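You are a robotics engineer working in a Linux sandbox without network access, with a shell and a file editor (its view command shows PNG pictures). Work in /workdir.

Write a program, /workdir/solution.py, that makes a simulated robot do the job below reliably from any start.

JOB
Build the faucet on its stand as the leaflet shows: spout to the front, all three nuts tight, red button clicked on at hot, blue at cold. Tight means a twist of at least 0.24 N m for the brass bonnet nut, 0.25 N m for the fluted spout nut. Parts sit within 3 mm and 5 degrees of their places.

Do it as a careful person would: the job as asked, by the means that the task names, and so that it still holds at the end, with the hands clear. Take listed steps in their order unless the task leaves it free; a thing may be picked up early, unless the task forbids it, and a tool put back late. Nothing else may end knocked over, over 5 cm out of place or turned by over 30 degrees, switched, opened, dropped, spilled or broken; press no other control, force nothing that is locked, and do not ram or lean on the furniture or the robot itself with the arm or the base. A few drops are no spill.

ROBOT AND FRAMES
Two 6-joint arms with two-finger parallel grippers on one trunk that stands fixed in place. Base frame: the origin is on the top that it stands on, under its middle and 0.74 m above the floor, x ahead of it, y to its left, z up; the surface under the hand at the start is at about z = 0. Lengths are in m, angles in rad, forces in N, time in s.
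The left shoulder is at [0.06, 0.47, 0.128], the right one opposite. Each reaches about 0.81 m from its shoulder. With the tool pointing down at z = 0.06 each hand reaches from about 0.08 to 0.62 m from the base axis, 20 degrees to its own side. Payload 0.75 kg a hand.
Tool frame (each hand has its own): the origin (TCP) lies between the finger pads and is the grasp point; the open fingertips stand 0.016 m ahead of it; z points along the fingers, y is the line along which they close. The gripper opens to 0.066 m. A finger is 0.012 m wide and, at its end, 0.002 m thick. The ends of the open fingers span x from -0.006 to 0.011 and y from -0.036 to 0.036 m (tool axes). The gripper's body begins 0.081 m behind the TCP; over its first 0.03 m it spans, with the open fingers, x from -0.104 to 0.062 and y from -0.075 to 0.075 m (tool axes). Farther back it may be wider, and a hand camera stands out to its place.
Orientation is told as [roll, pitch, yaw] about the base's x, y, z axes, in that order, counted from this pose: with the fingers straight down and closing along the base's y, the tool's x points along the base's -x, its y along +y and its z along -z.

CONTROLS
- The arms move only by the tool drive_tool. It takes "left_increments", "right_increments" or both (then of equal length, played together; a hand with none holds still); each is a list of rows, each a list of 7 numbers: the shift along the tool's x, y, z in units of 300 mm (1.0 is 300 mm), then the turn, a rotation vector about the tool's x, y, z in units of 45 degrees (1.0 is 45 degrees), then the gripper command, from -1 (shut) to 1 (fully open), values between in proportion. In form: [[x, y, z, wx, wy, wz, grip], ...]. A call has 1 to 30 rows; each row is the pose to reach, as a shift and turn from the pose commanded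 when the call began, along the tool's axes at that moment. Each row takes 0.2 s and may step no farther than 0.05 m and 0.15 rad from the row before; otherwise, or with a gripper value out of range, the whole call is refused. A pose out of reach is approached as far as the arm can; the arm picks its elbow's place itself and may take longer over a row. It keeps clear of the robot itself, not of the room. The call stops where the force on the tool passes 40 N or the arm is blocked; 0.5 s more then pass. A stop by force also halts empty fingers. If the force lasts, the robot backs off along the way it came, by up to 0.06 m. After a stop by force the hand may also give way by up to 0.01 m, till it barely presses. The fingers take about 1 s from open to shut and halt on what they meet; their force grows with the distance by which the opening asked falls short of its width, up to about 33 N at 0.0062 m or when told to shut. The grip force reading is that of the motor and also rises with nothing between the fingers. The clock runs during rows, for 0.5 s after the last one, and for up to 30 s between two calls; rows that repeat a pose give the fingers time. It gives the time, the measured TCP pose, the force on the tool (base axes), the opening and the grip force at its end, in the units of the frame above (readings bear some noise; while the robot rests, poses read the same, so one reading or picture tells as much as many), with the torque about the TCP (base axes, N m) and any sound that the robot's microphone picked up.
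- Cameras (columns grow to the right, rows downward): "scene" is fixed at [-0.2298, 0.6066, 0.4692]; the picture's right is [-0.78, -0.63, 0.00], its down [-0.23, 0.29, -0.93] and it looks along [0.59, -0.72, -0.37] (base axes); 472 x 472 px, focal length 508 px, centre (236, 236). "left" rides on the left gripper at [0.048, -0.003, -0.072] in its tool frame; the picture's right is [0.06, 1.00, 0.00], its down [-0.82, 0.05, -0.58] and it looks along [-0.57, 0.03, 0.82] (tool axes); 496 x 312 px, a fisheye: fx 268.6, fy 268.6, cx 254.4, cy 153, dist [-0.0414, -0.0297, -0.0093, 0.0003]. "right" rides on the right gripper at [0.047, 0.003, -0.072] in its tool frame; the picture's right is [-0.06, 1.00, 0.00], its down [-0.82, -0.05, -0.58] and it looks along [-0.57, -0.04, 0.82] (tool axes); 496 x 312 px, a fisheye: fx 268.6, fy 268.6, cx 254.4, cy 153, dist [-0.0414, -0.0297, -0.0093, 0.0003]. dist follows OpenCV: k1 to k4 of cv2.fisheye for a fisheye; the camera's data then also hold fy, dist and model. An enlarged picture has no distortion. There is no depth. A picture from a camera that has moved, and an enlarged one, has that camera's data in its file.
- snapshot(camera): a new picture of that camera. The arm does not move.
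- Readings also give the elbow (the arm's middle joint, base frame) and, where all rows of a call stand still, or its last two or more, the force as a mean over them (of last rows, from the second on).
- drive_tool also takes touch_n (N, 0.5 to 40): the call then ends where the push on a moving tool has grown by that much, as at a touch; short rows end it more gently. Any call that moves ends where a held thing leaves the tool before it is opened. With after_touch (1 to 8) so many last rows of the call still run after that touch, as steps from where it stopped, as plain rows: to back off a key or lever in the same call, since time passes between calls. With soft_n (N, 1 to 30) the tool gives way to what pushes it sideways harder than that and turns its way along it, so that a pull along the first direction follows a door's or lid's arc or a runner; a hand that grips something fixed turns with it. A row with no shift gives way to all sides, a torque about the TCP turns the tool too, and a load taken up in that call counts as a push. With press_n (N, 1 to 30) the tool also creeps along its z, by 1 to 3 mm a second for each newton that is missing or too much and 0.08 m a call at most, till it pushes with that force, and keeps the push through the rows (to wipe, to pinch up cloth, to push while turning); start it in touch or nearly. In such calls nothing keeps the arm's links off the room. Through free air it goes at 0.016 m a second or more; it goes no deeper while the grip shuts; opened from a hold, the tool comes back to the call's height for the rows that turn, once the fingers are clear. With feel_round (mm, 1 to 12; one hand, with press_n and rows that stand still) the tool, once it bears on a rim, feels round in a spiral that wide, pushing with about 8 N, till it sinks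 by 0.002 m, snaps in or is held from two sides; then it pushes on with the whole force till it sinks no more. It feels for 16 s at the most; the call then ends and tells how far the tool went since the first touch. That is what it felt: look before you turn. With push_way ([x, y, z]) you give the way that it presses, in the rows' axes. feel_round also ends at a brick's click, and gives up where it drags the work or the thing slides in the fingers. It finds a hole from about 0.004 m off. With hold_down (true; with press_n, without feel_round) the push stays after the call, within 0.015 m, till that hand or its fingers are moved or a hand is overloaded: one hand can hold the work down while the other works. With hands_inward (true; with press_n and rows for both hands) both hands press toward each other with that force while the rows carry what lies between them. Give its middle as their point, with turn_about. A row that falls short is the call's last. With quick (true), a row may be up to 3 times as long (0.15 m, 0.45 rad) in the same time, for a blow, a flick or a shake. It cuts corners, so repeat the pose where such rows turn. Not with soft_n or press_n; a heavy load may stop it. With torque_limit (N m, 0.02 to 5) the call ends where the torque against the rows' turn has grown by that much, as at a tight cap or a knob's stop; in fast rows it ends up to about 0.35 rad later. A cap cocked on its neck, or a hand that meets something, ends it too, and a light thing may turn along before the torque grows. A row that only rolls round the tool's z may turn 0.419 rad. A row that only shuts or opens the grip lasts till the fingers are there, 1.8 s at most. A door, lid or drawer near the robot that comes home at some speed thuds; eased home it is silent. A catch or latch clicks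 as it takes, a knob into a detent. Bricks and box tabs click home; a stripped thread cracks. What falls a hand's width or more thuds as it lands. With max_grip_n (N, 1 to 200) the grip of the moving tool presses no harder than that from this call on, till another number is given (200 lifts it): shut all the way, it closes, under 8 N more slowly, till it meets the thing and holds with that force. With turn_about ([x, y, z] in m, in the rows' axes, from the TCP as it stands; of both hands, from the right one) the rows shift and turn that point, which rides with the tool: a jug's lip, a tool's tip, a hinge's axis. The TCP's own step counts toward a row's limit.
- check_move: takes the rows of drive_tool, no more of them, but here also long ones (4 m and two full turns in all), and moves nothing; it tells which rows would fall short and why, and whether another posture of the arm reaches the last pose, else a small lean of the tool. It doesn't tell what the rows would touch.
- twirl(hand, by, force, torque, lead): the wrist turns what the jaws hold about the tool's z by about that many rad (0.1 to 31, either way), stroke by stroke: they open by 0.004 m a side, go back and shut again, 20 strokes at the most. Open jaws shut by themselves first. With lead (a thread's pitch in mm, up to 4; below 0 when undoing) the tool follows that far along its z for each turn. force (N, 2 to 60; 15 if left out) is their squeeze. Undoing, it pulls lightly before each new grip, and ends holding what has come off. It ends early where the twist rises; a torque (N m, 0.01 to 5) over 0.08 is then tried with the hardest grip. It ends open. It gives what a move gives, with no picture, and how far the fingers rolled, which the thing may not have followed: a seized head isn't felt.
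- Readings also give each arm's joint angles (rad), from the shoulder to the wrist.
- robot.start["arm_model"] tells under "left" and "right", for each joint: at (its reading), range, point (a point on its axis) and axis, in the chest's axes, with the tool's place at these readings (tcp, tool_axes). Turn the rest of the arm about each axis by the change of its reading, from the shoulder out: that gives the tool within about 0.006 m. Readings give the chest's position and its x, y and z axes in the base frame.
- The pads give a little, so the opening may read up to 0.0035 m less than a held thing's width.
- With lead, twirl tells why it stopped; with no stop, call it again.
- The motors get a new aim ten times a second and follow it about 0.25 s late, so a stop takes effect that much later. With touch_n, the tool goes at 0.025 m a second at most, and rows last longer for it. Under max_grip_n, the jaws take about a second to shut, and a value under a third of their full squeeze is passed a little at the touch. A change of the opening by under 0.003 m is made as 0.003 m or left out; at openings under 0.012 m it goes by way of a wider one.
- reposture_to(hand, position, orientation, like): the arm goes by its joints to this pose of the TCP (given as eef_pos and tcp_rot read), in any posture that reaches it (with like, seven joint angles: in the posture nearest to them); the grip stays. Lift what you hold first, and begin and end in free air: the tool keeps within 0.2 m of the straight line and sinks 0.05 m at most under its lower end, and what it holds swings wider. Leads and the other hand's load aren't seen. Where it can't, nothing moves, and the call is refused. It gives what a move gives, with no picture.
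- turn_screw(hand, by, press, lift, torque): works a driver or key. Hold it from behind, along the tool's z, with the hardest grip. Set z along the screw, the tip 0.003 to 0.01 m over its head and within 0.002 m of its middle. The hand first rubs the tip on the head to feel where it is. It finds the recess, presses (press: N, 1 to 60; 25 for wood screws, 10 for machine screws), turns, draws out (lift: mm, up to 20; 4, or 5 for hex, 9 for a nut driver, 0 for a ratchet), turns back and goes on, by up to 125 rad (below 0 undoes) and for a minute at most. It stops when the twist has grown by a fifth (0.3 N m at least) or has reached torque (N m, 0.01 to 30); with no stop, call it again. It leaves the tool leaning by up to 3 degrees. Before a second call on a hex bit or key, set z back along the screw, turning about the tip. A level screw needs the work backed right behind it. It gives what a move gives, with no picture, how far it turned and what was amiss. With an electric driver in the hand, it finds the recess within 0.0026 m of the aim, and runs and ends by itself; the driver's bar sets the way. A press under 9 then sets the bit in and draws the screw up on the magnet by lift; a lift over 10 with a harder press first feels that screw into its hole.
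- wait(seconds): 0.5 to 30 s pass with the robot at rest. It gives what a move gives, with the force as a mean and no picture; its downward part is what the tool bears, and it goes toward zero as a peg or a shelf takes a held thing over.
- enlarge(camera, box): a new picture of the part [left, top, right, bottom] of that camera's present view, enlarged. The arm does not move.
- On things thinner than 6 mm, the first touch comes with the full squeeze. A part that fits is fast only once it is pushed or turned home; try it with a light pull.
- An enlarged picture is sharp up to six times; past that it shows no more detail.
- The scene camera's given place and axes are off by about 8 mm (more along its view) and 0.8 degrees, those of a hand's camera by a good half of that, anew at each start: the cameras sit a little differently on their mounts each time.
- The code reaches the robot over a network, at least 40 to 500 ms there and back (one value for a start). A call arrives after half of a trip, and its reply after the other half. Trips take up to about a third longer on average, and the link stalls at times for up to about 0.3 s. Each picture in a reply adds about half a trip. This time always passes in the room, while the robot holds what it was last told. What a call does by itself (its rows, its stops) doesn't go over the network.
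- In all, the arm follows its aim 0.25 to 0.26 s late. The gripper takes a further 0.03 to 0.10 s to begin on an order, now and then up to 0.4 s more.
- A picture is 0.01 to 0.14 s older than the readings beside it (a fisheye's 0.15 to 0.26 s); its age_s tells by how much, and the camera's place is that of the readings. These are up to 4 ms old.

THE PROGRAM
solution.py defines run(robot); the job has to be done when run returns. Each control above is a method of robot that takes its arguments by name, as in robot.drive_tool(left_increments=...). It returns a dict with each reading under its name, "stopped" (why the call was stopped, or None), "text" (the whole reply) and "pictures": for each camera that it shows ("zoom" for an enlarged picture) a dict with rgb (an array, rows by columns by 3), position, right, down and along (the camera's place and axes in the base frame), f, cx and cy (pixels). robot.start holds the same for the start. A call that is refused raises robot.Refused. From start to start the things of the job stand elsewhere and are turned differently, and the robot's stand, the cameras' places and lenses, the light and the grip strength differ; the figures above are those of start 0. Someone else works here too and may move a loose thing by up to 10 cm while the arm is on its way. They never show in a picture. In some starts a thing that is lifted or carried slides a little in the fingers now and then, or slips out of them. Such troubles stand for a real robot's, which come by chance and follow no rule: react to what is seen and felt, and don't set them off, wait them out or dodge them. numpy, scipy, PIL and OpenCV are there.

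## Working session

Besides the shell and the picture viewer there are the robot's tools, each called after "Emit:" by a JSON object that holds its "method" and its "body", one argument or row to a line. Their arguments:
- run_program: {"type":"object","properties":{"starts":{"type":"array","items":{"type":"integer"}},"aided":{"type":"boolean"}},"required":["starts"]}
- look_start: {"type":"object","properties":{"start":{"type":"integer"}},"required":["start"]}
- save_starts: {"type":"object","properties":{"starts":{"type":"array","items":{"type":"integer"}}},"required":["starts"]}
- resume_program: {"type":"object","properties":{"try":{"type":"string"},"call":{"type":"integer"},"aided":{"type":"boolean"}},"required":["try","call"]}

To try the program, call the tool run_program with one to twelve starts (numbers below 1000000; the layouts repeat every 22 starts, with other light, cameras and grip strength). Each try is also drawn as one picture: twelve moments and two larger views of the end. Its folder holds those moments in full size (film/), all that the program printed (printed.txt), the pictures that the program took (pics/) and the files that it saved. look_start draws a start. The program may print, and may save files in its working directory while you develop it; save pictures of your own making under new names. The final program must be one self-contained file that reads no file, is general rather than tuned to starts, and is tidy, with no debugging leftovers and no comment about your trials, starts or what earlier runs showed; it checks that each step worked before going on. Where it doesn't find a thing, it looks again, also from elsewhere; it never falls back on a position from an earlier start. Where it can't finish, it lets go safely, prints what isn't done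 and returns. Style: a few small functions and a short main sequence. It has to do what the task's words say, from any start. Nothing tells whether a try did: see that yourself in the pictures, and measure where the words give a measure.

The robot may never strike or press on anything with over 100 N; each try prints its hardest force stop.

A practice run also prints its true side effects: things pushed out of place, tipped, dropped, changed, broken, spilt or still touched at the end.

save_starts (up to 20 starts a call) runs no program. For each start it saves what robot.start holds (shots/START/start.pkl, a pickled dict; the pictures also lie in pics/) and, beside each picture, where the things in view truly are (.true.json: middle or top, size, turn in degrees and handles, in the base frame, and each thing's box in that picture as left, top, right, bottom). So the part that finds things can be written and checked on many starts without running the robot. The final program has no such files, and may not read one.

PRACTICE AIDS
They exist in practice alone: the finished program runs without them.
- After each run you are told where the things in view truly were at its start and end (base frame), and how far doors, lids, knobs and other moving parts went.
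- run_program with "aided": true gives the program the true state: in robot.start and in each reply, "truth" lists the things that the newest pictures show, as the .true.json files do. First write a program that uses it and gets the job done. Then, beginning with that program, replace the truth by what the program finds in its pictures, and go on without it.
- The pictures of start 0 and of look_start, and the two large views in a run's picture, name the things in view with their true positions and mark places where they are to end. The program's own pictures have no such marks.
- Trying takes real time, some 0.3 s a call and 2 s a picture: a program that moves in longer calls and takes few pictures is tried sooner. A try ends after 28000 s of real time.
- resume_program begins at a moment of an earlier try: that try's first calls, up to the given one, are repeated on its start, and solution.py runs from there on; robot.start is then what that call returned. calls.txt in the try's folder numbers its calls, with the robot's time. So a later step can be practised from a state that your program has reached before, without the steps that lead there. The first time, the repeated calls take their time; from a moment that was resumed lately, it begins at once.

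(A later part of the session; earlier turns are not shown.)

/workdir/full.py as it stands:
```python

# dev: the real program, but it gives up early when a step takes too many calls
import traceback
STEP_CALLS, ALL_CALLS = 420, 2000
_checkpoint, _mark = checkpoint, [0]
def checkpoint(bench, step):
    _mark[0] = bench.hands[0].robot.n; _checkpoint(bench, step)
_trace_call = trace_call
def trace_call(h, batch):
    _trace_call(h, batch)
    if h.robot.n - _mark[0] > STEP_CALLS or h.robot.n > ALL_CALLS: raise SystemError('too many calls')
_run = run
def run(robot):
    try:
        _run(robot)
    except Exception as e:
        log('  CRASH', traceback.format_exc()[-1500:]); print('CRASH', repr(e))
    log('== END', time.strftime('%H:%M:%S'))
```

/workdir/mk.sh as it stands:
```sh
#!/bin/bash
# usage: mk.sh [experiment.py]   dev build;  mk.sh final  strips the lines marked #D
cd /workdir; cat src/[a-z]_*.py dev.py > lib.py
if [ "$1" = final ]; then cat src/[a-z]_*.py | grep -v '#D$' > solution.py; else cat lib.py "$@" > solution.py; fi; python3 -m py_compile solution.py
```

```bash
cd /workdir && cat src/e_scene.py src/f_bench.py
```

```text
# ---------------------------------------------------------------- the bench

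CELL = 2 * MM
XS, YS = np.arange(-0.26, 0.3, CELL), np.arange(-0.52, 0.52, CELL)
X, Y = np.meshgrid(XS, YS, indexing='ij')
ON_BOARD, ON_STAND = ((x0 < X) & (X < x1) & (y0 < Y) & (Y < y1) for x0, x1, y0, y1 in (BOARD, STAND))
FLOOR = np.where(ON_STAND, STAND_TOP, ON_BOARD * BOARD_TOP)
KERBS = cv2.dilate(FLOOR, np.ones((3, 3), np.uint8))
LEAFLET = np.maximum(X - BOARD[1] - 3 * MM, 0) * 1.75 * (abs(Y) < 0.27)
POSTS = np.vstack([shape.cloud + [0, y, STAND_TOP] for shape, y in ((SIDE_POST, HOT), (MIDDLE_POST, MIDDLE), (SIDE_POST, COLD))])
BARE = [((-52, 38, -60), (-26, 65, 25)), ((-9, -12, -50), (10, 12, 30))]


def cells(points):
    return tuple(np.clip(((points[..., k] - ticks[0]) / CELL + 0.5).astype(int), 0, len(ticks) - 1) for k, ticks in enumerate((XS, YS)))


def swollen(image, radius):
    size = 2 * round(radius / CELL) + 1
    return cv2.dilate(image.astype(np.float32), cv2.getStructuringElement(cv2.MORPH_ELLIPSE, (size, size)))


def relief(points):
    """A height map of points."""
    heights = np.zeros(X.shape)
    np.maximum.at(heights, cells(points), points[:, 2])
    return cv2.morphologyEx(heights, cv2.MORPH_CLOSE, np.ones((3, 3), np.uint8))


def tones(view):
    """The picture's colours against that of the board."""
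    rgb, shown = overhead(view, XS, YS, BOARD_TOP)
    wood = rgb[shown & ON_BOARD & (swollen(ON_STAND, 20 * MM) == 0)] + 5
    warmth = wood[:, 0] / wood[:, 2]
    ratio = (cv2.GaussianBlur(view.rgb, None, 0.7) + 5) / (np.median(wood[warmth >= np.percentile(warmth, 25)], 0) if len(wood) else 150)
    return (np.log(ratio) @ [[100, 0, 0], [-100, -100, 100], [0, 100, 0]]).astype(np.float32)


def coloured(tone, colour):
    return np.any([cv2.inRange(tone, low, high) for low, high in colour], 0)


class Survey:
    """Several wide views of the bench, searched together."""

    def __init__(self, views):
        self.views, self.tones = views, [tones(view) for view in views]
        self.near = [np.hypot(X - view.eye[0], Y - view.eye[1]) < 0.34 for view in views]

    def gathered(self, images, heights):
        """For each cell: the sum of the views' images at that height over it, and how many views show it."""
        total = np.zeros((*X.shape, 2))
        for view, near, image in zip(self.views, self.near, images):
            pixels = view.pixels(np.c_[X[near], Y[near], heights[near]])
            x, y = np.clip(pixels + 0.5, 0, np.array(image.shape[::-1]) - 1).astype(int).T
            total[near] += np.c_[image[y, x], np.ones(len(x))] * view.clear[y, x, None]
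        return total[..., 0], total[..., 1]

    def candidates(self, kind, rests, free):
        """The likeliest ways for the kind to rest, each with the cells where the colours allow it."""
        images, shares, options = [coloured(tone, kind.colour) for tone in self.tones], {}, []
        for rest in rests:
            share = 0
            for x, y, z in np.round(placed(rest, kind.spots * MM) / [CELL, CELL, 4 * MM]).astype(int):
                if z not in shares:
                    votes, voters = self.gathered(images, FLOOR + z * 4 * MM)
                    votes = (votes / (voters + 0.3)).astype(np.float32)
                    shares[z] = free * (votes - cv2.blur(votes, (45, 45)) / 3)
                share = share + np.roll(shares[z], (-x, -y), (0, 1)) / len(kind.spots)
            options.append(((share * free).max(), rest, np.flatnonzero(free & (share > 0.3))))
        return [(rest, chosen) for _, rest, chosen in sorted(options, key=lambda option: -option[0])[:60] if len(chosen)]

    def clarity(self, shape, rest, feet):
        """How clearly the views show the shape's outline, for each of these places of its foot."""
        total, axes = np.zeros((2, len(feet))), rest[:3, :3]
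        tiles = np.floor(feet[:, :2] / 0.07) @ [1, 100]
        for tile in np.unique(tiles):
            chosen = np.flatnonzero(tiles == tile)
            middle = feet[chosen].mean(0)
            for view, near in zip(self.views, self.near):
                if near[cells(middle)] and view.shows(view.pixels(feet[chosen] + 10 * MM * UP)).any():
                    points, along = rough_outline(shape, tuple(np.round(5 * unit(view.eye - middle) @ axes)))
                    total[:, chosen] += view.agreement(points @ axes.T, along @ axes.T, feet[chosen], 1.2 * MM)
        return total[0] / (total[1] + 0.5)

    def resting(self, shape, place):
        """How a part near the board's edge rests: tipped steeply across it only if the views bear that out."""
        tipped = settled(shape, place)
        if tilt(tipped) < 0.35:
            return tipped
        return max(place, tipped, key=lambda way: self.clarity(shape, way, way[:3, 3] + lattice(2 * MM, MM, BACK, LEFT)).max())

    def find(self, kind, rests, count, free):
        """Up to count parts of a kind; the cells that they take up are struck from free."""
        sightings, parts = [], []
        for rest, chosen in self.candidates(kind, rests, free & ~(ON_STAND & (len(rests) > 100))):
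            feet = np.c_[X.flat[chosen], Y.flat[chosen], FLOOR.flat[chosen]] + rest[:3, 3]
            clarity = self.clarity(kind.shape, rest, feet)
            sightings += [(clarity[k], pose(feet[k], rest[:3, :3])) for k in np.flatnonzero(clarity > kind.clarity)]
        for clarity, place in sorted(sightings, key=lambda sighting: -sighting[0]):
            if len(parts) <= count and free[cells(placed(place, kind.spots * MM))].all():  #D
                log('   found', kind.name, '%.2f' % clarity, brief(place), 'SPARE' if len(parts) == count else '')  #D
                if len(parts) == count: break  #D
            if len(parts) < count and free[cells(placed(place, kind.spots * MM))].all():
                parts.append(Part(kind, self.resting(kind.shape, place)))
                free &= ~footprint(parts[-1], 4 * MM)
        return parts

    def clutter(self):
        """A height map of all that shows on the board, such as holders, and of bulky things beside it."""
        edges, voters = self.gathered([np.hypot(*view.grain(1.0)[..., :2].T).T for view in self.views], FLOOR + 8 * MM)
        low = cv2.medianBlur((edges > 0.3 * (voters + 1)).astype(np.uint8), 3) > 0
        low &= swollen(~ON_BOARD | ON_STAND, 8 * MM) == 0
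        heights = (BOARD_TOP + 16 * MM) * (swollen(swollen(low, 4 * MM) == 0, 8 * MM) == 0)
        bare, solid = [coloured(tone, BARE) for tone in self.tones], ~ON_BOARD & (LEAFLET == 0)
        for height in (40 * MM, 60 * MM, 80 * MM):
            votes, voters = self.gathered(bare, np.full(X.shape, height))
            solid &= (votes == 0) & (voters > 1)
            heights[swollen(swollen(~solid, 14 * MM) == 0, 14 * MM) > 0] = height
        return heights


def settled(shape, place):
    """The pose that a part takes where it lies across the edge of the board."""
    points = placed(place, shape.cloud)
    floor = FLOOR[cells(points)]
    if np.ptp(floor) != BOARD_TOP:
        return place
    levers = np.c_[np.ones(len(points)), points[:, :2] - place[:2, 3]]
    rise, along_x, along_y = linprog(levers.mean(0), -levers, points[:, 2] - floor, bounds=(None, None)).x
    return nudged(place, np.array([0, 0, rise, along_y, -along_x, 0])) if np.hypot(along_x, along_y) > 0.05 else place


def footprint(part, margin):
    """The cells that a part covers, with its holes and a margin."""
    covered = cv2.morphologyEx(relief(part.cloud() + UP), cv2.MORPH_CLOSE, cv2.getStructuringElement(cv2.MORPH_ELLIPSE, (17, 17)))
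    return swollen(covered, margin) > 0


class Room:
    """Tells how far points keep from a height map."""

    def __init__(self, heights):
        self.layers = np.array([-swollen(-heights, 2 * MM), *(swollen(heights, margin * MM) for margin in range(0, 13, 2))])

    def clearance(self, points):
        """In mm, up to 12; -2 where they graze it and -4 where they hit it."""
        return 2 * (self.layers[(slice(None), *cells(points))] < points[:, 2]).all(1).sum() - 4

    def lift(self, points):
        """How far the points must rise to pass over everything near them."""
        return (self.layers[-1][cells(points)] - points[:, 2]).max()


DESCENT = np.array([50, 35, 22, 12, 8, 5, 2.5, 0]) * MM


class Bench:
    """The two hands, and what they know of the things on the bench."""

    def __init__(self, robot):
        self.hands = Hand(robot, 'right'), Hand(robot, 'left')
        self.loose, self.fitted, self.clutter = [], [], np.zeros(X.shape)
        self.busy, self.near_post = None, False

    @property
    def snaps(self):
        return sum(hand.snaps for hand in self.hands)

    def heights(self, without=None):
        clouds = [part.cloud() for part in self.loose + self.fitted if part is not without]
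        return np.maximum.reduce([FLOOR, LEAFLET, relief(np.vstack([POSTS, *clouds]))])

    def top(self, place):
        """The height of a post with what is on it."""
        return self.heights()[np.hypot(X - place[0, 3], Y - place[1, 3]) < 15 * MM].max()

    def rooms(self, part, place=None):
        """What surely, and what may be in the way of the fingers that handle a part; a post at the place is not."""
        heights = self.heights(without=part)
        if place is not None and relief(POSTS)[cells(place[:3, 3])]:
            heights[np.hypot(X - place[0, 3], Y - place[1, 3]) < 24 * MM] = 0
        return Room(heights), Room(np.maximum(heights, self.clutter * ~footprint(part, 6 * MM)))

    def nearest_hand(self, place):
        return min(self.hands, key=lambda hand: np.linalg.norm(place[:3, 3] - hand.shoulder))

    def park(self):
        if self.busy:
            self.travel(self.busy, pose([-0.05, 0.39 * self.busy.outward, 0.26], pointing(-0.5 * self.busy.outward)))
        self.busy = None

    def travel(self, hand, goal):
        """Takes a hand to a pose, over whatever lies between and with the other hand out of the way."""
        if self.busy is not hand:
            self.park()
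        self.busy, origin, goal = hand, hand.tool, hand.within_reach(goal)
        end, stretch = hand.angles_for(goal), gap(origin, goal)[:3]
        if end is None:
            raise Trouble('a place is out of reach')
        room = Room(np.maximum(np.maximum(self.heights(), self.clutter), 85 * MM))
        body = np.vstack([gripper(hand.opening), *([hand.load.cloud()] if hand.load else [])])
        shares = np.linspace(0, 1, 2 + int(max(np.linalg.norm(stretch) / 0.025, abs(end - hand.angles).max() / 0.1)))
        way = [pose(origin[:3, 3] + share * stretch, hand.true_forward(hand.angles + share * (end - hand.angles))[0][:3, :3])
               for share in shares]
        lifts = np.array([max(room.lift(placed(tool, body)), 0) + 12 * MM for tool in way])
        lifts = (lifts - 0.5 * abs(shares[:, None] - shares) * np.linalg.norm(stretch[:2])).max(1)
        way = [*map(raised, way, lifts), *(raised(goal, height) for height in DESCENT[DESCENT <= lifts[-1]])]
        if hand.old_bias is not None:
            hand.rise(lifts[0] + 10 * MM, pace=20 * MM)
            hand.restate()
        hand.move(*map(hand.within_reach, way))

    def look_from(self, hand, x, y, z, inward, lean=0):
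        """A located view from the hand's own side of the bench, or None."""
        hand.opening = OPEN
        self.travel(hand, pose([x, y * hand.outward, z], pointing(-inward * hand.outward, lean)))
        return hand.locate()


# ---------------------------------------------------------------- getting to know the bench

def find_stand(bench):
    right, left = bench.hands
    right.restate()
    left.restate()
    left.move(pose([0.22, 0.33, 0.27], pointing(-0.5)))
    for x, y, yaw in ((0.33, -0.15, 0), (0.25, -0.1, 0), (0.3, -0.2, 0.5), (0.3, -0.05, -0.5)):
        right.move(pose([x, y, 0.28], pointing(yaw)))
        kit = find_kit(right.picture([20, 0, 490, 200]))
        if kit is not None:
            right.kit = left.kit = kit
            return
    raise Trouble('the stand is nowhere to be seen')


def calibrate(bench):
    """Lets each hand learn its errors from the kit, and where its fingertips are."""
    base = np.zeros(4)
    for hand in bench.hands:
        hand.errors[14:18], sightings = base, []
        views = [bench.look_from(hand, 0, *where) for where in ((0.2, 0.22, 0), (0.2, 0.22, 0.7), (0.28, 0.2, 1.5), (0.2, 0.17, 0.3, 0.35))]
        for where in ((0.28, 0.14, 0.5), (0.25, 0.16, -0.5), (0.25, 0.14, 1, 0.3), (0.22, 0.14, 0), (0.3, 0.17, 0.2)):
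            if sum(share > 0.75 for share, _ in sightings) < 2:
                views.append(bench.look_from(hand, 0, *where))
                sightings.append(hand.find_fingertips())
        share, hand.seat = max(sightings, key=lambda sighting: sighting[0])
        if share < 0.5 or sum(view is not None for view in views) < 3:
            raise Trouble(f'the {hand.side} hand cannot find its bearings')
        base = hand.errors[14:18]


VIEWPOINTS = ((0, 0.17, 0, 0), (0.03, 0.17, 1.2, 0.2), (0.02, 0.27, 1.57, 0), (0.02, 0.38, 1.57, 0), (0.08, 0.28, 0, 0.1),
              (-0.02, 0.27, -0.3, 0), (-0.12, 0.24, 0, 0))


def survey(bench, wanted):
    """Finds the parts that are still to be fitted; it looks again from elsewhere while the wanted kind is missing."""
    views = []
    for back, out in ((0, 0), (-0.07, -0.06), (0.03, 0.06)):
        for hand in sorted(bench.hands, key=lambda hand: hand is not bench.busy):
            views += [bench.look_from(hand, x + back, y + out, 0.19, inward, lean) for x, y, inward, lean in VIEWPOINTS]
        for view in filter(None, views[-14:]): keep(view, 'wide')  #D
        seen, bench.loose = Survey([view for view in views if view]), []
        free = (LEAFLET == 0) & (swollen(relief(POSTS), 2 * MM) == 0)
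        for kind in KINDS:
            missing = kind.count - sum(part.kind is kind for part in bench.fitted)
            for rests in (kind.rests, kind.falls):
                parts = seen.find(kind, rests, missing, free) if missing and rests else []
                bench.loose += parts
                missing -= len(parts)
        bench.clutter = seen.clutter()
        if any(part.kind is wanted for part in bench.loose):
            return
    raise Trouble(f'no {wanted.name} is to be seen')


# ---------------------------------------------------------------- planning

GRAZING = 100
STEEP = (45, -45, 52, -52, 60, -60, 67, -67, 80, -80, 90, -90)


@dataclass
class Carry:
    """A way to take a part to a goal; hold is the tool's pose in the part's frame."""
    hand: Hand
    part: Part
    grip: Grip
    hold: np.ndarray
    goal: np.ndarray


def effort(hand, tool, above, opening, rooms, easy_roll=1.3):
    """How awkward it is for a hand to come down by so much to a pose; infinite where it cannot."""
    arm = hand.arm(raised(tool, above))
    stretch = np.linalg.norm(arm)
    if stretch > 0.592 or np.hypot(*arm[:2]) < 0.17:
        return np.inf
    points = np.vstack([placed(tool, gripper(opening)), placed(raised(tool, above / 2), gripper(OPEN))])
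    sure, likely = (room.clearance(points) for room in rooms)
    roll, lean = wrapped(bearing(-tool[:, 0]) - bearing(arm)), np.pi - tilt(tool)
    costs = np.array([(12 - sure) / 4, (12 - likely) / 8, max(stretch - 0.56, 0) / 0.015, roll / easy_roll])
    mishaps = sum(abs(tool - other)[:3, :3].max() < 0.3 and abs(tool - other)[:2, 3].max() < 20 * MM for other in hand.mishaps)
    return costs @ costs + lean / 0.12 + 4 * mishaps + GRAZING * (sure < 0) if sure > -4 and lean < 1.2 else np.inf


def holds(part, grip):
    """Each way for the fingers to take the part where it lies, with how far the floor keeps them up."""
    for pitch in STEEP if tilt(part.place) > 1 else grip.pitches:
        for spin in grip.spins:
            tool = part.place @ grip.tool(spin, pitch)
            tips = placed(tool, gripper(grip.approach * MM)[:30])
            lift = max((KERBS[cells(tips)] + 0.8 * MM - tips[:, 2]).max(), 0)
            if abs(tool[2, 1]) < 0.25 and lift < 7 * MM:
                yield invert(part.place) @ raised(tool, lift), lift


def plan(bench, part, grip, goals, above, least=np.inf):
    """The least awkward way to bring a part down by so much to one of the goals (each with a cost), or None.

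    A light grip closes across the arm's direction, where the hand is steadiest.
    """
    if not goals:
        return None
    rooms, there, easy_roll = bench.rooms(part, part.place), bench.rooms(part, goals[0][1]), 0.3 if grip.shut else 1.3
    takes = [(effort(hand, part.place @ hold, 55 * MM, grip.approach * MM, rooms, easy_roll) + lift / (2 * MM), hand, hold)
             for hold, lift in holds(part, grip) for hand in bench.hands]
    best = None
    for take, hand, hold in sorted(takes, key=lambda option: option[0]):
        for extra, goal in goals:
            if take + extra >= least:
                break
            total = take + extra + effort(hand, raised(goal @ hold, 4 * MM), above, grip.release * MM, there)
            if total < least and all(hand.angles_for(place @ hold) is not None for place in (part.place, goal, raised(goal, above))):
                least, best = total, Carry(hand, part, grip, hold, goal)
    if best: log('  plan', part.kind.name, best.hand.side, '%.1f' % least, brieft(part.place @ best.hold), '->', brieft(best.goal @ best.hold))  #D
    return best


def hover(bench, hand, part, grip, hold):
    """Brings a hand over a part on its post, with the fingers ready."""
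    tool, hand.opening = part.place @ hold, OPEN * 0.6
    bench.travel(hand, raised(tool, max(bench.top(part.place) + 26 * MM - tool[2, 3], 25 * MM)))
    hand.locate()
    hand.jaws(grip.approach * MM)
    hand.settle(hand.within_reach(raised(tool, hand.above(tool) - 5 * MM)), 0.8 * MM)


def come_over(bench, part, grip):
    """The same for the handiest hand; gives that hand and its pose in the part's frame."""
    rooms = bench.rooms(part, part.place)
    options = [(effort(hand, part.place @ hold, 25 * MM, grip.approach * MM, rooms)
                + (np.linalg.norm(gap(hand.tool, part.place @ hold)[3:]) if hand is bench.busy else 4), hand, hold)
               for hold, _ in holds(part, grip) for hand in bench.hands]
    _, hand, hold = min(options, key=lambda option: option[0])
    hover(bench, hand, part, grip, hold)
    return hand, hold


def free_places(bench, part, seat):
    """Where a part can be laid down, each place with what it costs to take it to its seat from there."""
    taken = (np.maximum(bench.heights(), bench.clutter) > FLOOR) | ON_STAND
    barred = (swollen(taken, 22 * MM) > 0) | (swollen(FLOOR, 12 * MM) + swollen(-FLOOR, 12 * MM) > 0)
    kind, hand, rooms, places = part.kind, bench.nearest_hand(seat), bench.rooms(part), []
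    ways, tools = rests(range(0, 360, 30), kind.droop, kind.droop / 3), [kind.grip.tool(spin, 0) for spin in kind.grip.spins[::3] + kind.grip.spins[-1:]]
    if tilt(part.place) > 1:
        ways, tools = (kind.rests + kind.falls)[1::4], [kind.grip.tool(0, 52), kind.grip.tool(180, -52)]
    for spot in lattice(0.3, 0.015, BACK, LEFT):
        if -0.18 < spot[0] < 0.15 and not barred[cells(spot)]:
            cost = None
            for rest in ways:
                goal = raised(pose(spot), FLOOR[cells(spot)]) @ rest
                if not barred[cells(placed(goal, kind.shape.cloud[::15]))].any():
                    if cost is None or not kind.shape.round or tilt(rest) > 1:
                        cost = min(effort(hand, raised(goal @ tool, 4 * MM), 55 * MM, kind.grip.approach * MM, rooms) for tool in tools)
                    places.append((cost + np.linalg.norm(gap(goal, seat)[:2]) / 0.04, goal))
    return sorted(places, key=lambda place: place[0])
```

```bash
cd /workdir && cat src/g_skills.py src/h_steps.py
```

```text
# ---------------------------------------------------------------- taking and laying down

SLIDES = np.vstack([lattice(MM, 0.5 * MM, BACK, LEFT) - depth * MM * UP for depth in range(3, 13)])


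def sight(hand, part, shifts, swing):
    """A part's pose and how clearly it shows (1 is clear), from a close look; it may be shifted, and its far end swung round.

    If that suits clearly better, a held part has slid down in the fingers.
    """
    shape, held = part.kind.shape, part is hand.load
    place = hand.tool @ part.place if held else part.place
    view = hand.close_up(placed(place, shape.cloud))
    turns = np.zeros((1, 3)) if shape.round and tilt(place) < 1 else lattice(swing / shape.size, MM / shape.size, UP)
    found, clarity = match(view, shape, place, shifts, turns)
    if part.kind is seal_ring:
        found, share = match_ring(view, found)
        found, clarity = found if share > 0.42 else place, share / 0.7 * seal_ring.clarity
    elif held:
        lower, then = match(view, shape, place, SLIDES, turns)
        if then > 1.1 * clarity: log('   other? %.2f -> %.2f' % (clarity, then), mm(gap(place, lower)))  #D
        if then > 1.25 * max(clarity, 0.7 * part.kind.clarity):
            found, clarity = lower, then
    tag = ('held ' if hand.load else 'pre ' if shifts[:, 0].any() else 'set ') + part.kind.name  #D
    log('  ', tag, keep_fit(view, tag, shape, found, guess=place), brief(found), 'moved', mm(gap(place, found))[[0, 1, 2, 5]], 'c %.2f' % clarity, truth(hand.robot, tag, found), 'slide', (hand.errors[18:20] / MM).round(1))  #D
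    return found, clarity / part.kind.clarity


def see_load(hand, tipping=0.6):
    """Looks how the part sits in the fingers; tells whether it shows there, and has tipped by less than so much."""
    place, clarity = sight(hand, hand.load, lattice(3 * MM, 0.5 * MM, BACK, LEFT), 6 * MM)
    step, hand.load.place = gap(hand.tool @ hand.load.place, place), invert(hand.tool) @ place
    return clarity > 0.7 and step[2] > -4 * MM and np.hypot(*step[3:5]) < tipping


def in_fingers(hand, look=False):
    """Whether the load is still held: a firm grip tells by its width, a light one only by sight."""
    if hand.grip.shut:
        return see_load(hand)
    if look and hand.holding():
        see_load(hand)
    return hand.holding()


def check_grip(hand, look=False):
    if not in_fingers(hand, look):
        raise Trouble(f'the {hand.load.kind.name} is not in the fingers')


def take_hold(hand, part, grip, hold):
    """Brings the open fingers down round a part and grips it; beside a thin part they first feel for the floor."""
    tool = part.place @ hold
    hand.settle(tool, (0.5 if grip.shut else 1.5) * MM)
    if part.cloud()[:, 2].max() < FLOOR[cells(part.place[:3, 3])] + 7 * MM:
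        hand.inch(tool, 4)
        hand.follow([hand.angles], 0)
    log('   reach', mm(gap(tool, hand.tool)), hand.force)  #D
    if hand.above(tool) > 2.5 * MM:
        raise Trouble(f'something keeps the fingers from the {part.kind.name}')
    hand.jaws(grip.shut * MM)
    log('   shut', mm(gap(tool, hand.tool))[:3], 'w %.1f' % (hand.width / MM), 'f', hand.reply[hand.side + '_grasp_force'])  #D
    hand.grip, hand.load = grip, Part(part.kind, invert(hand.tool) @ part.place)
    hand.load.place[1, 3] = invert(hold)[1, 3]
    if not grip.shut:
        check_grip(hand)


def ease_off(hand):
    """Draws a lightly held ring off its peg, along its own axis so that it does not bind; tells whether it comes along."""
    way = np.r_[(hand.tool @ hand.load.place)[:3, 2], 0, 0, 0]
    hand.inch(nudged(hand.tool, 4 * MM * way), 24, way=-1, clear=-np.inf)
    if not see_load(hand, 0.12):
        return False
    hand.move(nudged(hand.tool, 12 * MM * way), pace=2 * MM, press=0)
    return True


def pick_up(bench, carry):
    """Looks at a part closely, grips and raises it. Tells whether it has it, or else has to plan for it anew."""
    hand, part, grip = carry.hand, carry.part, carry.grip
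    hand.opening, hand.load, planned = OPEN, None, part.place @ carry.hold
    above = min(part.cloud()[:, 2].max() - planned[2, 3] + 30 * MM, 55 * MM)
    bench.travel(hand, raised(planned, above))
    hand.locate()
    part.place, clarity = sight(hand, part, lattice(6 * MM, 0.5 * MM, BACK, LEFT), 6 * MM)
    tool = part.place @ carry.hold
    if clarity < 0.6 and grip is not RING_BY_WALL:
        raise Trouble(f'the {part.kind.name} is not where it was')
    if np.hypot(*gap(planned, tool)[3:5]) > 0.2:
        return False
    hand.jaws(grip.approach * MM)
    hand.settle(raised(tool, above - 8 * MM), 1.2 * MM)
    take_hold(hand, part, grip, carry.hold)
    if grip.shut and not ease_off(hand):
        let_go(hand)
        part.place = part.place @ upright(0, 0, 0, 10 * DEGREE)
        return False
    hand.rise((25 if grip.shut else 40) * MM)
    check_grip(hand)
    bench.loose.remove(part)
    return True


def let_go(hand):
    """Opens the fingers and draws them up clear of the part; returns that."""
    part, hand.load = Part(hand.load.kind, hand.tool @ hand.load.place), None
    hand.follow([hand.angles], 0)
    hand.jaws(hand.grip.release * MM)
    hand.rise(max(part.cloud()[:, 2].max() + 22 * MM - hand.tool[2, 3], 20 * MM))
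    return part


def lay_down(bench, hand, goal):
    tool = goal @ invert(hand.load.place)
    bench.travel(hand, raised(tool, 12 * MM))
    check_grip(hand)
    hand.inch(tool, 4, clear=2 * MM)
    part = let_go(hand)
    log('   laid', brief(part.place))  #D
    part.place = pose([*part.place[:2, 3], goal[2, 3]], goal[:3, :3])
    bench.loose.append(part)
    return part


def open_hand(hand):
    if hand.load:
        let_go(hand)
    else:
        hand.jaws(min(hand.width + 8 * MM, OPEN))
        hand.rise(30 * MM)


def free_hand(bench):
    """After a mishap: lays down what the hand still holds and returns it, else opens the hand and draws it up."""
    hand = bench.busy
    if hand is None:
        return None
    if hand.load and in_fingers(hand):
        part, hold = Part(hand.load.kind, hand.tool @ hand.load.place), invert(hand.load.place)
        rooms, least, best = bench.rooms(part), np.inf, None
        for cost, goal in free_places(bench, part, part.place):
            if cost < least and (total := cost + effort(hand, raised(goal @ hold, 4 * MM), 30 * MM, hand.grip.release * MM, rooms)) < least:
                least, best = total, goal
        if best is not None:
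            hand.rise(np.clip(bench.top(part.place) + 5 * MM - part.place[2, 3], 5 * MM, 90 * MM))
            return lay_down(bench, hand, best)
    open_hand(hand)
    return None


# ---------------------------------------------------------------- fitting by touch

TIGHT = 0.45  # N m at the wrist's motor: what the nuts need, the joint's friction and a margin


SEARCH = np.c_[np.r_[np.zeros((2, 3)), circle(1.4 * MM, 0)[[0, 3, 1, 4, 2, 5]]], np.zeros((8, 3))]


def find_way_on(hand, aim, rim):
    """Sets the held part on the mouth of its post, at the height rim above aim, hopping about until it goes in; gives the aim that fits."""
    for hop, shift in enumerate(SEARCH):
        target = nudged(aim, shift)
        if hop:
            hand.rise(4 * MM, pace=2 * MM)
            hand.settle(raised(target, rim + 5 * MM), 0.6 * MM)
        depth = min(2 * MM, rim)
        hand.inch(raised(target, rim - depth), 4, clear=depth + MM)
        if hand.above(aim) < rim - 1.8 * MM:
            return target
    raise Trouble(f'the {hand.load.kind.name} does not find its way on')


def wiggle(hand, aim, radius):
    """Presses lightly and feels round in a circle, with a slight twist."""
    centre = raised(aim, hand.above(aim) - MM)
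    steps = [size * radius * np.array([np.cos(angle), np.sin(angle), 0, 0, 0, 10 * np.sin(2 * angle)])
             for angle, size in zip(np.arange(12) * np.pi / 4, [0.5, *[1] * 9, 0.5, 0])]
    if not hand.follow(hand.path([nudged(centre, step) for step in steps], 1), 5, hand.downward()):
        hand.check_stop()
    log('   wiggle %.1f' % (radius / MM), mm(gap(aim, hand.tool))[:3])  #D


def lower(hand, aim, push, slack):
    """Brings the held part down its post until the hand is at aim or within slack of it, feeling for the way where it is held up."""
    hand.inch(aim, 4)
    level, tries = hand.above(aim), 0
    while hand.above(aim) > (1.5 * MM if tries < 2 else slack):
        if tries == 4:
            raise Trouble(f'the {hand.load.kind.name} does not go on')
        tries += 1
        wiggle(hand, aim, (0.2 + tries) * MM)
        hand.inch(aim, push)
        if hand.above(aim) < level - 4 * MM:
            level, tries = hand.above(aim), 1


def press_on(bench, part, push, below, spin):
    """Presses on a part's face until it gives no more; tells how far it stands above its place, down to so far below."""
    hand, hold = come_over(bench, part, replace(part.kind.face, spins=(spin, spin + 180)))
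    aim = part.place @ hold
    hand.inch(raised(aim, -below), push)
    if hand.above(aim) > 2 * MM and push > 4:
        wiggle(hand, aim, 1.2 * MM)
        hand.inch(raised(aim, -below), push)
    proud = hand.above(aim)
    hand.follow([hand.angles], 0)
    hand.opening = part.kind.face.release * MM
    hand.rise(15 * MM)
    log('   proud %.1f' % (proud / MM))  #D
    return proud


def screw_stroke(hand, rows):
    """Turns the held nut clockwise by two thirds of a turn, pressing lightly; tells whether it got tight on the way."""
    clockwise = -np.sign(hand.true_forward(hand.angles)[1][5, 5]) * np.eye(6)[5]
    order = hand.angles + hand.lead(hand.angles, hand.downward(), 2) * (clockwise == 0)
    for stretch in np.linspace(0, 240 * DEGREE, rows + 1)[1:].reshape(-1, 30):
        if not hand.send([order + clockwise * angle for angle in stretch], torque_limit=0.12):
            break
    else:
        log('   stroke', brieft(hand.tool), 'w %.1f Mz %.2f' % (hand.width / MM, hand.twist), hand.force)  #D
        return False
    order[5] = hand.angles[5]
    for _ in range(12):
        order = order + clockwise * 3 * DEGREE
        if not hand.send([order] * 2):
            raise Trouble('a nut jams')
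        log('    creep', brieft(hand.tool), 'lag %.2f Mz %.2f w %.1f' % ((order - hand.angles) @ clockwise * STIFFNESS[5], hand.twist, hand.width / MM))  #D
        if hand.twist > TIGHT:
            return True
    return False


def tighten(bench, part, seat, brisk=0):
    """Screws a nut down to the height seat, stroke by stroke; the first so many may be brisk."""
    hand, grip = bench.nearest_hand(part.place), part.kind.grip
    first = bearing(hand.arm(part.place)) + 135 * DEGREE
    position, flat = [*part.place[:2, 3], seat + grip.tool(0, 0)[2, 3] + 3 * MM], bearing(part.place[:, 0])
    hand.opening = grip.release * MM
    for stroke in range(12):
        tool = pose(position, pointing(first + wrapped(flat - first, 60 * DEGREE)))
        if stroke == 0:
            bench.travel(hand, raised(tool, 45 * MM))
            hand.locate()
            hand.settle(raised(tool, 35 * MM), 1.5 * MM)
        else:
            hand.follow([np.r_[hand.angles[:5], hand.angles_for(tool)[5]]], 0, quick=True)
        hand.move(tool, pace=5 * MM)
        hand.jaws(0)
        if not -3 < hand.width / MM - grip.width < 7:
            raise Trouble(f'the fingers missed the {part.kind.name}')
        tight, flat = screw_stroke(hand, 30 if stroke < brisk else 60), bearing(-hand.tool[:, 0])
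        hand.follow([hand.angles], 0)
        hand.jaws(grip.release * MM)
        part.place = upright(*position[:2], seat if tight else part.place[2, 3], flat)
        if tight:
            return hand.rise(20 * MM)
    raise Trouble(f'the {part.kind.name} does not get tight')


def skew(bench, part, yaws):
    """Looks how a part is turned on its post; tells how far that is from the nearest of the yaws."""
    hand, middle, size = bench.nearest_hand(part.place), part.cloud().mean(0), part.kind.shape.size
    for side in (0, 0.6, -0.6):
        hand.opening = OPEN
        over = upright(*middle[:2], 0.19 + size / 5, bearing(hand.arm(part.place)) + side)
        bench.travel(hand, over @ pose([-0.03, 0, 0], pointing(0)))
        hand.locate()
        place, clarity = sight(hand, part, lattice(MM, 0.5 * MM, UP), min(0.8 * size, 50 * MM))
        if clarity > 0.8:
            part.place = upright(*part.place[:3, 3], bearing(place[:, 0]))
            return min((wrapped(bearing(place[:, 0]) - yaw * DEGREE) for yaw in yaws), key=abs)
    raise Trouble(f'the {part.kind.name} does not show on its post')


def swing(bench, part, angle):
    """Turns a part on its post."""
    hand, hold = come_over(bench, part, part.kind.lever)
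    take_hold(hand, part, part.kind.lever, hold)
    aim = goal = part.place @ upright(0, 0, 0, angle) @ invert(hand.load.place)
    for _ in range(4):
        hand.move(aim, pace=2 * MM, press=0)
        aim = nudged(aim, 0.8 * gap(hand.tool, goal) * [1, 1, 0, 0, 0, 1])
        log('    swing', mm(gap(goal, hand.tool)), hand.force)  #D
    part.place = upright(*part.place[:3, 3], bearing(let_go(hand).place[:, 0]))


# ---------------------------------------------------------------- the leaflet's steps

@dataclass(frozen=True)
class Step:
    """A part goes on the post at y. Heights are those of its foot (mm): it meets the post at rim, is carried down to stop
    or within slack of it, and pushed (N) to its seat, where it may click. A nut is then screwed down by its thread.
    A part that a nut will drag round is set ahead of its yaw."""
    kind: Kind
    y: float
    rim: float
    stop: float
    slack: float
    seat: float
    push: float = 4
    thread: float = 0
    clicks: bool = False
    yaws: tuple = tuple(range(0, 360, 15))
    ahead: float = 0

    def place(self, height, yaw=0):
        return upright(0, self.y, height * MM, yaw * DEGREE)


STEPS = (Step(deck_plate, MIDDLE, 118, 42.5, 8, 42.5, yaws=(0, 180)),
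         *(Step(cartridge, y, 76, 58, 6, 52, push=32) for y in (COLD, HOT)),
         *(Step(gasket, y, 123.3, 86, 15, 78.6, push=32) for y in (HOT, COLD)),
         *(Step(bonnet_nut, y, 104, 70, 8, 70, thread=7) for y in (COLD, HOT)),
         Step(diverter, MIDDLE, 118.5, 97, 8, 92),
         Step(seal_ring, MIDDLE, 119, 117.5, 4, 56),
         Step(spout, MIDDLE, 118.5, 60, 8, 60, yaws=(180,), ahead=8),
         Step(seal_ring, MIDDLE, 119, 117.5, 4, 102),
         Step(spout_nut, MIDDLE, 119, 112.3, 4, 112.3, thread=6.3),
         *(Step(dome, y, 89.5, 56, 8, 56) for y in (COLD, HOT)),
         *(Step(handle, y, 121.5, 94, 8, 94, push=12, yaws=(0, 90, 180, 270)) for y in (HOT, COLD)),
         Step(red_button, HOT, 122, 115.3, 3.5, 114, push=32, clicks=True),
         Step(blue_button, COLD, 122, 115.3, 3.5, 114, push=32, clicks=True))
MAY_TURN = {spout_nut: spout, handle: handle, blue_button: handle}


def headroom(bench, step):
    """How far above its stop a part has to come in over the post."""
    return bench.top(step.place(0)) + (9 - step.stop) * MM


def fetch(bench, step):
    """Takes up a part for the step, by way of a free place where it lies askew or where one grip or one hand will not do."""
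    if not any(part.kind is step.kind for part in bench.loose):
        survey(bench, step.kind)
    kind, seat, relaid = step.kind, step.place(step.seat), False
    part = min((part for part in bench.loose if part.kind is kind), key=lambda part: np.linalg.norm(gap(part.place, seat)[:2]))
    goals = [(0, step.place(step.stop, yaw + step.ahead)) for yaw in step.yaws]
    for attempt in range(8):
        askew, grip = kind not in (spout, seal_ring) and 0.05 < tilt(part.place) < 1, kind.grip
        if kind is seal_ring:
            on_peg = part.cloud()[:, 2].min() > FLOOR[cells(part.place[:3, 3])] + 4 * MM
            grip = replace(grip, shut=grip.shut - attempt % 4 / 10) if on_peg else RING_BY_WALL
        carry = None if askew else plan(bench, part, grip, goals, headroom(bench, step), np.inf if relaid else GRAZING)
        if carry and pick_up(bench, carry):
            return carry
        if not carry:
            relay = None if relaid and not askew else plan(bench, part, kind.carry or grip, free_places(bench, part, seat), 30 * MM)
            if not relay:
                raise Trouble(f'the {kind.name} cannot be reached')
            if pick_up(bench, relay):
                part, relaid = lay_down(bench, relay.hand, relay.goal), True
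    raise Trouble(f'the {kind.name} does not come along')


def set_on(hand, goal, step, above):
    """Sets the part that the hand holds over its post on that post; returns it as it was let go."""
    hand.locate()
    check_grip(hand, look=True)
    aim = goal @ invert(hand.load.place)
    aim = nudged(aim, OFFSET)  #D
    hand.settle(raised(aim, above), 0.6 * MM)
    if hand.grip is RING_BY_WALL:
        hand.inch(raised(aim, 3 * MM), 4, clear=0)
    else:
        lower(hand, find_way_on(hand, aim, (step.rim - step.stop) * MM), step.push, step.slack * MM)
    return let_go(hand)


def put_on(bench, carry, step):
    hand, above, bench.near_post = carry.hand, headroom(bench, step), True
    bench.travel(hand, raised(carry.goal, above) @ invert(hand.load.place))
    return set_on(hand, carry.goal, step, above - 3 * MM)


def hanging_ring(bench, step):
    """Looks at the top of the post from two sides; gives the ring that has caught there, or None."""
    top = step.place(step.rim)
    hand = bench.nearest_hand(top)
    for side in (-1.3, 1.3):
        hand.opening = OPEN
        bench.travel(hand, pose(top[:3, 3] + 45 * MM * UP, pointing(bearing(hand.arm(top)) + side)))
        hand.locate()
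        view = hand.close_up(placed(top, RING.cloud), 14 * MM)
        place = match_hanging_ring(view)
        log('   hang?', keep_fit(view, 'hang', RING, top if place is None else place), place is not None and brief(place), truth(hand.robot, 'x seal ring', top if place is None else place))  #D
        if place is not None:
            return Part(seal_ring, place)
    return None


def level_ring(bench, step):
    """For as long as a ring hangs cocked on its post: takes it by its sides, levels it round the diverter and sets it on anew."""
    for _ in range(6):
        ring = hanging_ring(bench, step)
        if ring is None:
            return
        carry = plan(bench, ring, RING_ON_POST, [(0, step.place(step.stop))], 10 * MM)
        if carry is None:
            break
        hand, above = carry.hand, 4.5 * MM
        hover(bench, hand, ring, carry.grip, carry.hold)
        take_hold(hand, ring, carry.grip, carry.hold)
        try:
            hand.settle(raised(carry.goal, above) @ invert(hand.load.place), MM)
            set_on(hand, carry.goal, step, above)
        except Trouble:
            log('  LEVELLING FAILED', traceback.format_exc()[-100:])  #D
            open_hand(hand)
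    raise Trouble('the seal ring hangs on the top of its post')


def sits(bench, part, step, snaps):
    """Presses a part home; tells whether it is on its post at all. One that clicks is pressed until more than so many snaps were heard."""
    for spin in (0, 90, 45, 135):
        if step.kind is seal_ring:
            level_ring(bench, step)
        clicked = step.clicks and bench.snaps > snaps
        proud = press_on(bench, part, 4 if clicked else step.push, step.thread * MM, spin) / MM
        if proud < -1.9 - step.thread:
            return False
        if proud < 2 and (not step.clicks or bench.snaps > snaps or spin == 135):
            return True
    raise Trouble(f'the {part.kind.name} does not go home')


def mount(bench, part, step):
    """Fetches a part and brings it to its seat."""
    snaps = bench.snaps
    left = put_on(bench, fetch(bench, step), step).place
    part.place = step.place(step.seat, bearing(left[:, 0]) / DEGREE)
    if (step.stop > step.seat or abs(left[2, 3] - part.place[2, 3]) > 1.5 * MM) and not sits(bench, part, step, snaps):
        raise Trouble(f'the {part.kind.name} is not on its post')


def do_step(bench, step):
    """Fits one part; after a mishap it frees the hand, finds out where the part has got to, and goes on from there."""
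    part, snaps, bench.near_post = Part(step.kind, step.place(step.seat, step.yaws[0])), bench.snaps, False
    for hand in bench.hands:
        hand.mishaps.clear()
    for attempt in range(9):
        try:
            if attempt:
                bench.near_post &= free_hand(bench) is None
                bench.loose = [other for other in bench.loose if other.kind is not step.kind]
            afresh = not (bench.near_post and sits(bench, part, step, snaps))
            if afresh:
                mount(bench, part, step)
            if step.thread:
                tighten(bench, part, (step.seat - step.thread) * MM, brisk=4 * afresh)
            bench.fitted.append(part)
            return
        except Trouble as trouble:
            print(f'{trouble}; trying again')
            log('  TROUBLE', trouble)  #D
            bench.busy.mishaps.append(bench.busy.tool)
    raise Trouble(f'the {step.kind.name} could not be fitted')


def set_straight(bench, part, step):
    """Turns a fitted part until it shows in line with the stand. A spout that is turned the way in which its nut comes undone
    is taken a little farther, and the nut is tightened again."""
    for _ in range(7):
        try:
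            angle = skew(bench, part, step.yaws)
            if abs(angle) < min(2.8 * DEGREE, 3.5 * MM / part.kind.shape.size):
                return
            undoing = part.kind is spout and angle < 0
            swing(bench, part, undoing * 3 * DEGREE - angle)
            if undoing:
                tighten(bench, bench.fitted[-1], bench.fitted[-1].place[2, 3])
        except Trouble as trouble:
            print(f'{trouble}; trying again')
            log('  TROUBLE', trouble)  #D
            open_hand(bench.busy)
    raise Trouble(f'the {part.kind.name} cannot be set straight')


def assemble(bench):
    find_stand(bench)
    calibrate(bench)
    for step in STEPS:
        checkpoint(bench, step)  #D
        do_step(bench, step)
        for part, earlier in zip(bench.fitted, STEPS):
            if part.kind is MAY_TURN.get(step.kind):
                set_straight(bench, part, earlier)


def run(robot):
    robot = Spy(robot)  #D
    bench = Bench(robot)
    try:
        assemble(bench)
        print('The faucet is built.')
    except (Trouble, robot.Refused) as trouble:
        print(f'Stopped: {trouble}. Not fitted:', ', '.join(step.kind.name for step in STEPS[len(bench.fitted):]) or 'nothing')
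        with suppress(Trouble, robot.Refused):
            free_hand(bench)
    with suppress(Trouble, robot.Refused):
        bench.park()
```

```bash
cd /workdir && ./mk.sh full.py && cat dev.py | wc -l && df -h . | tail -1
```

```text
119
/dev/vda        252G   14G   68G  17% /
```

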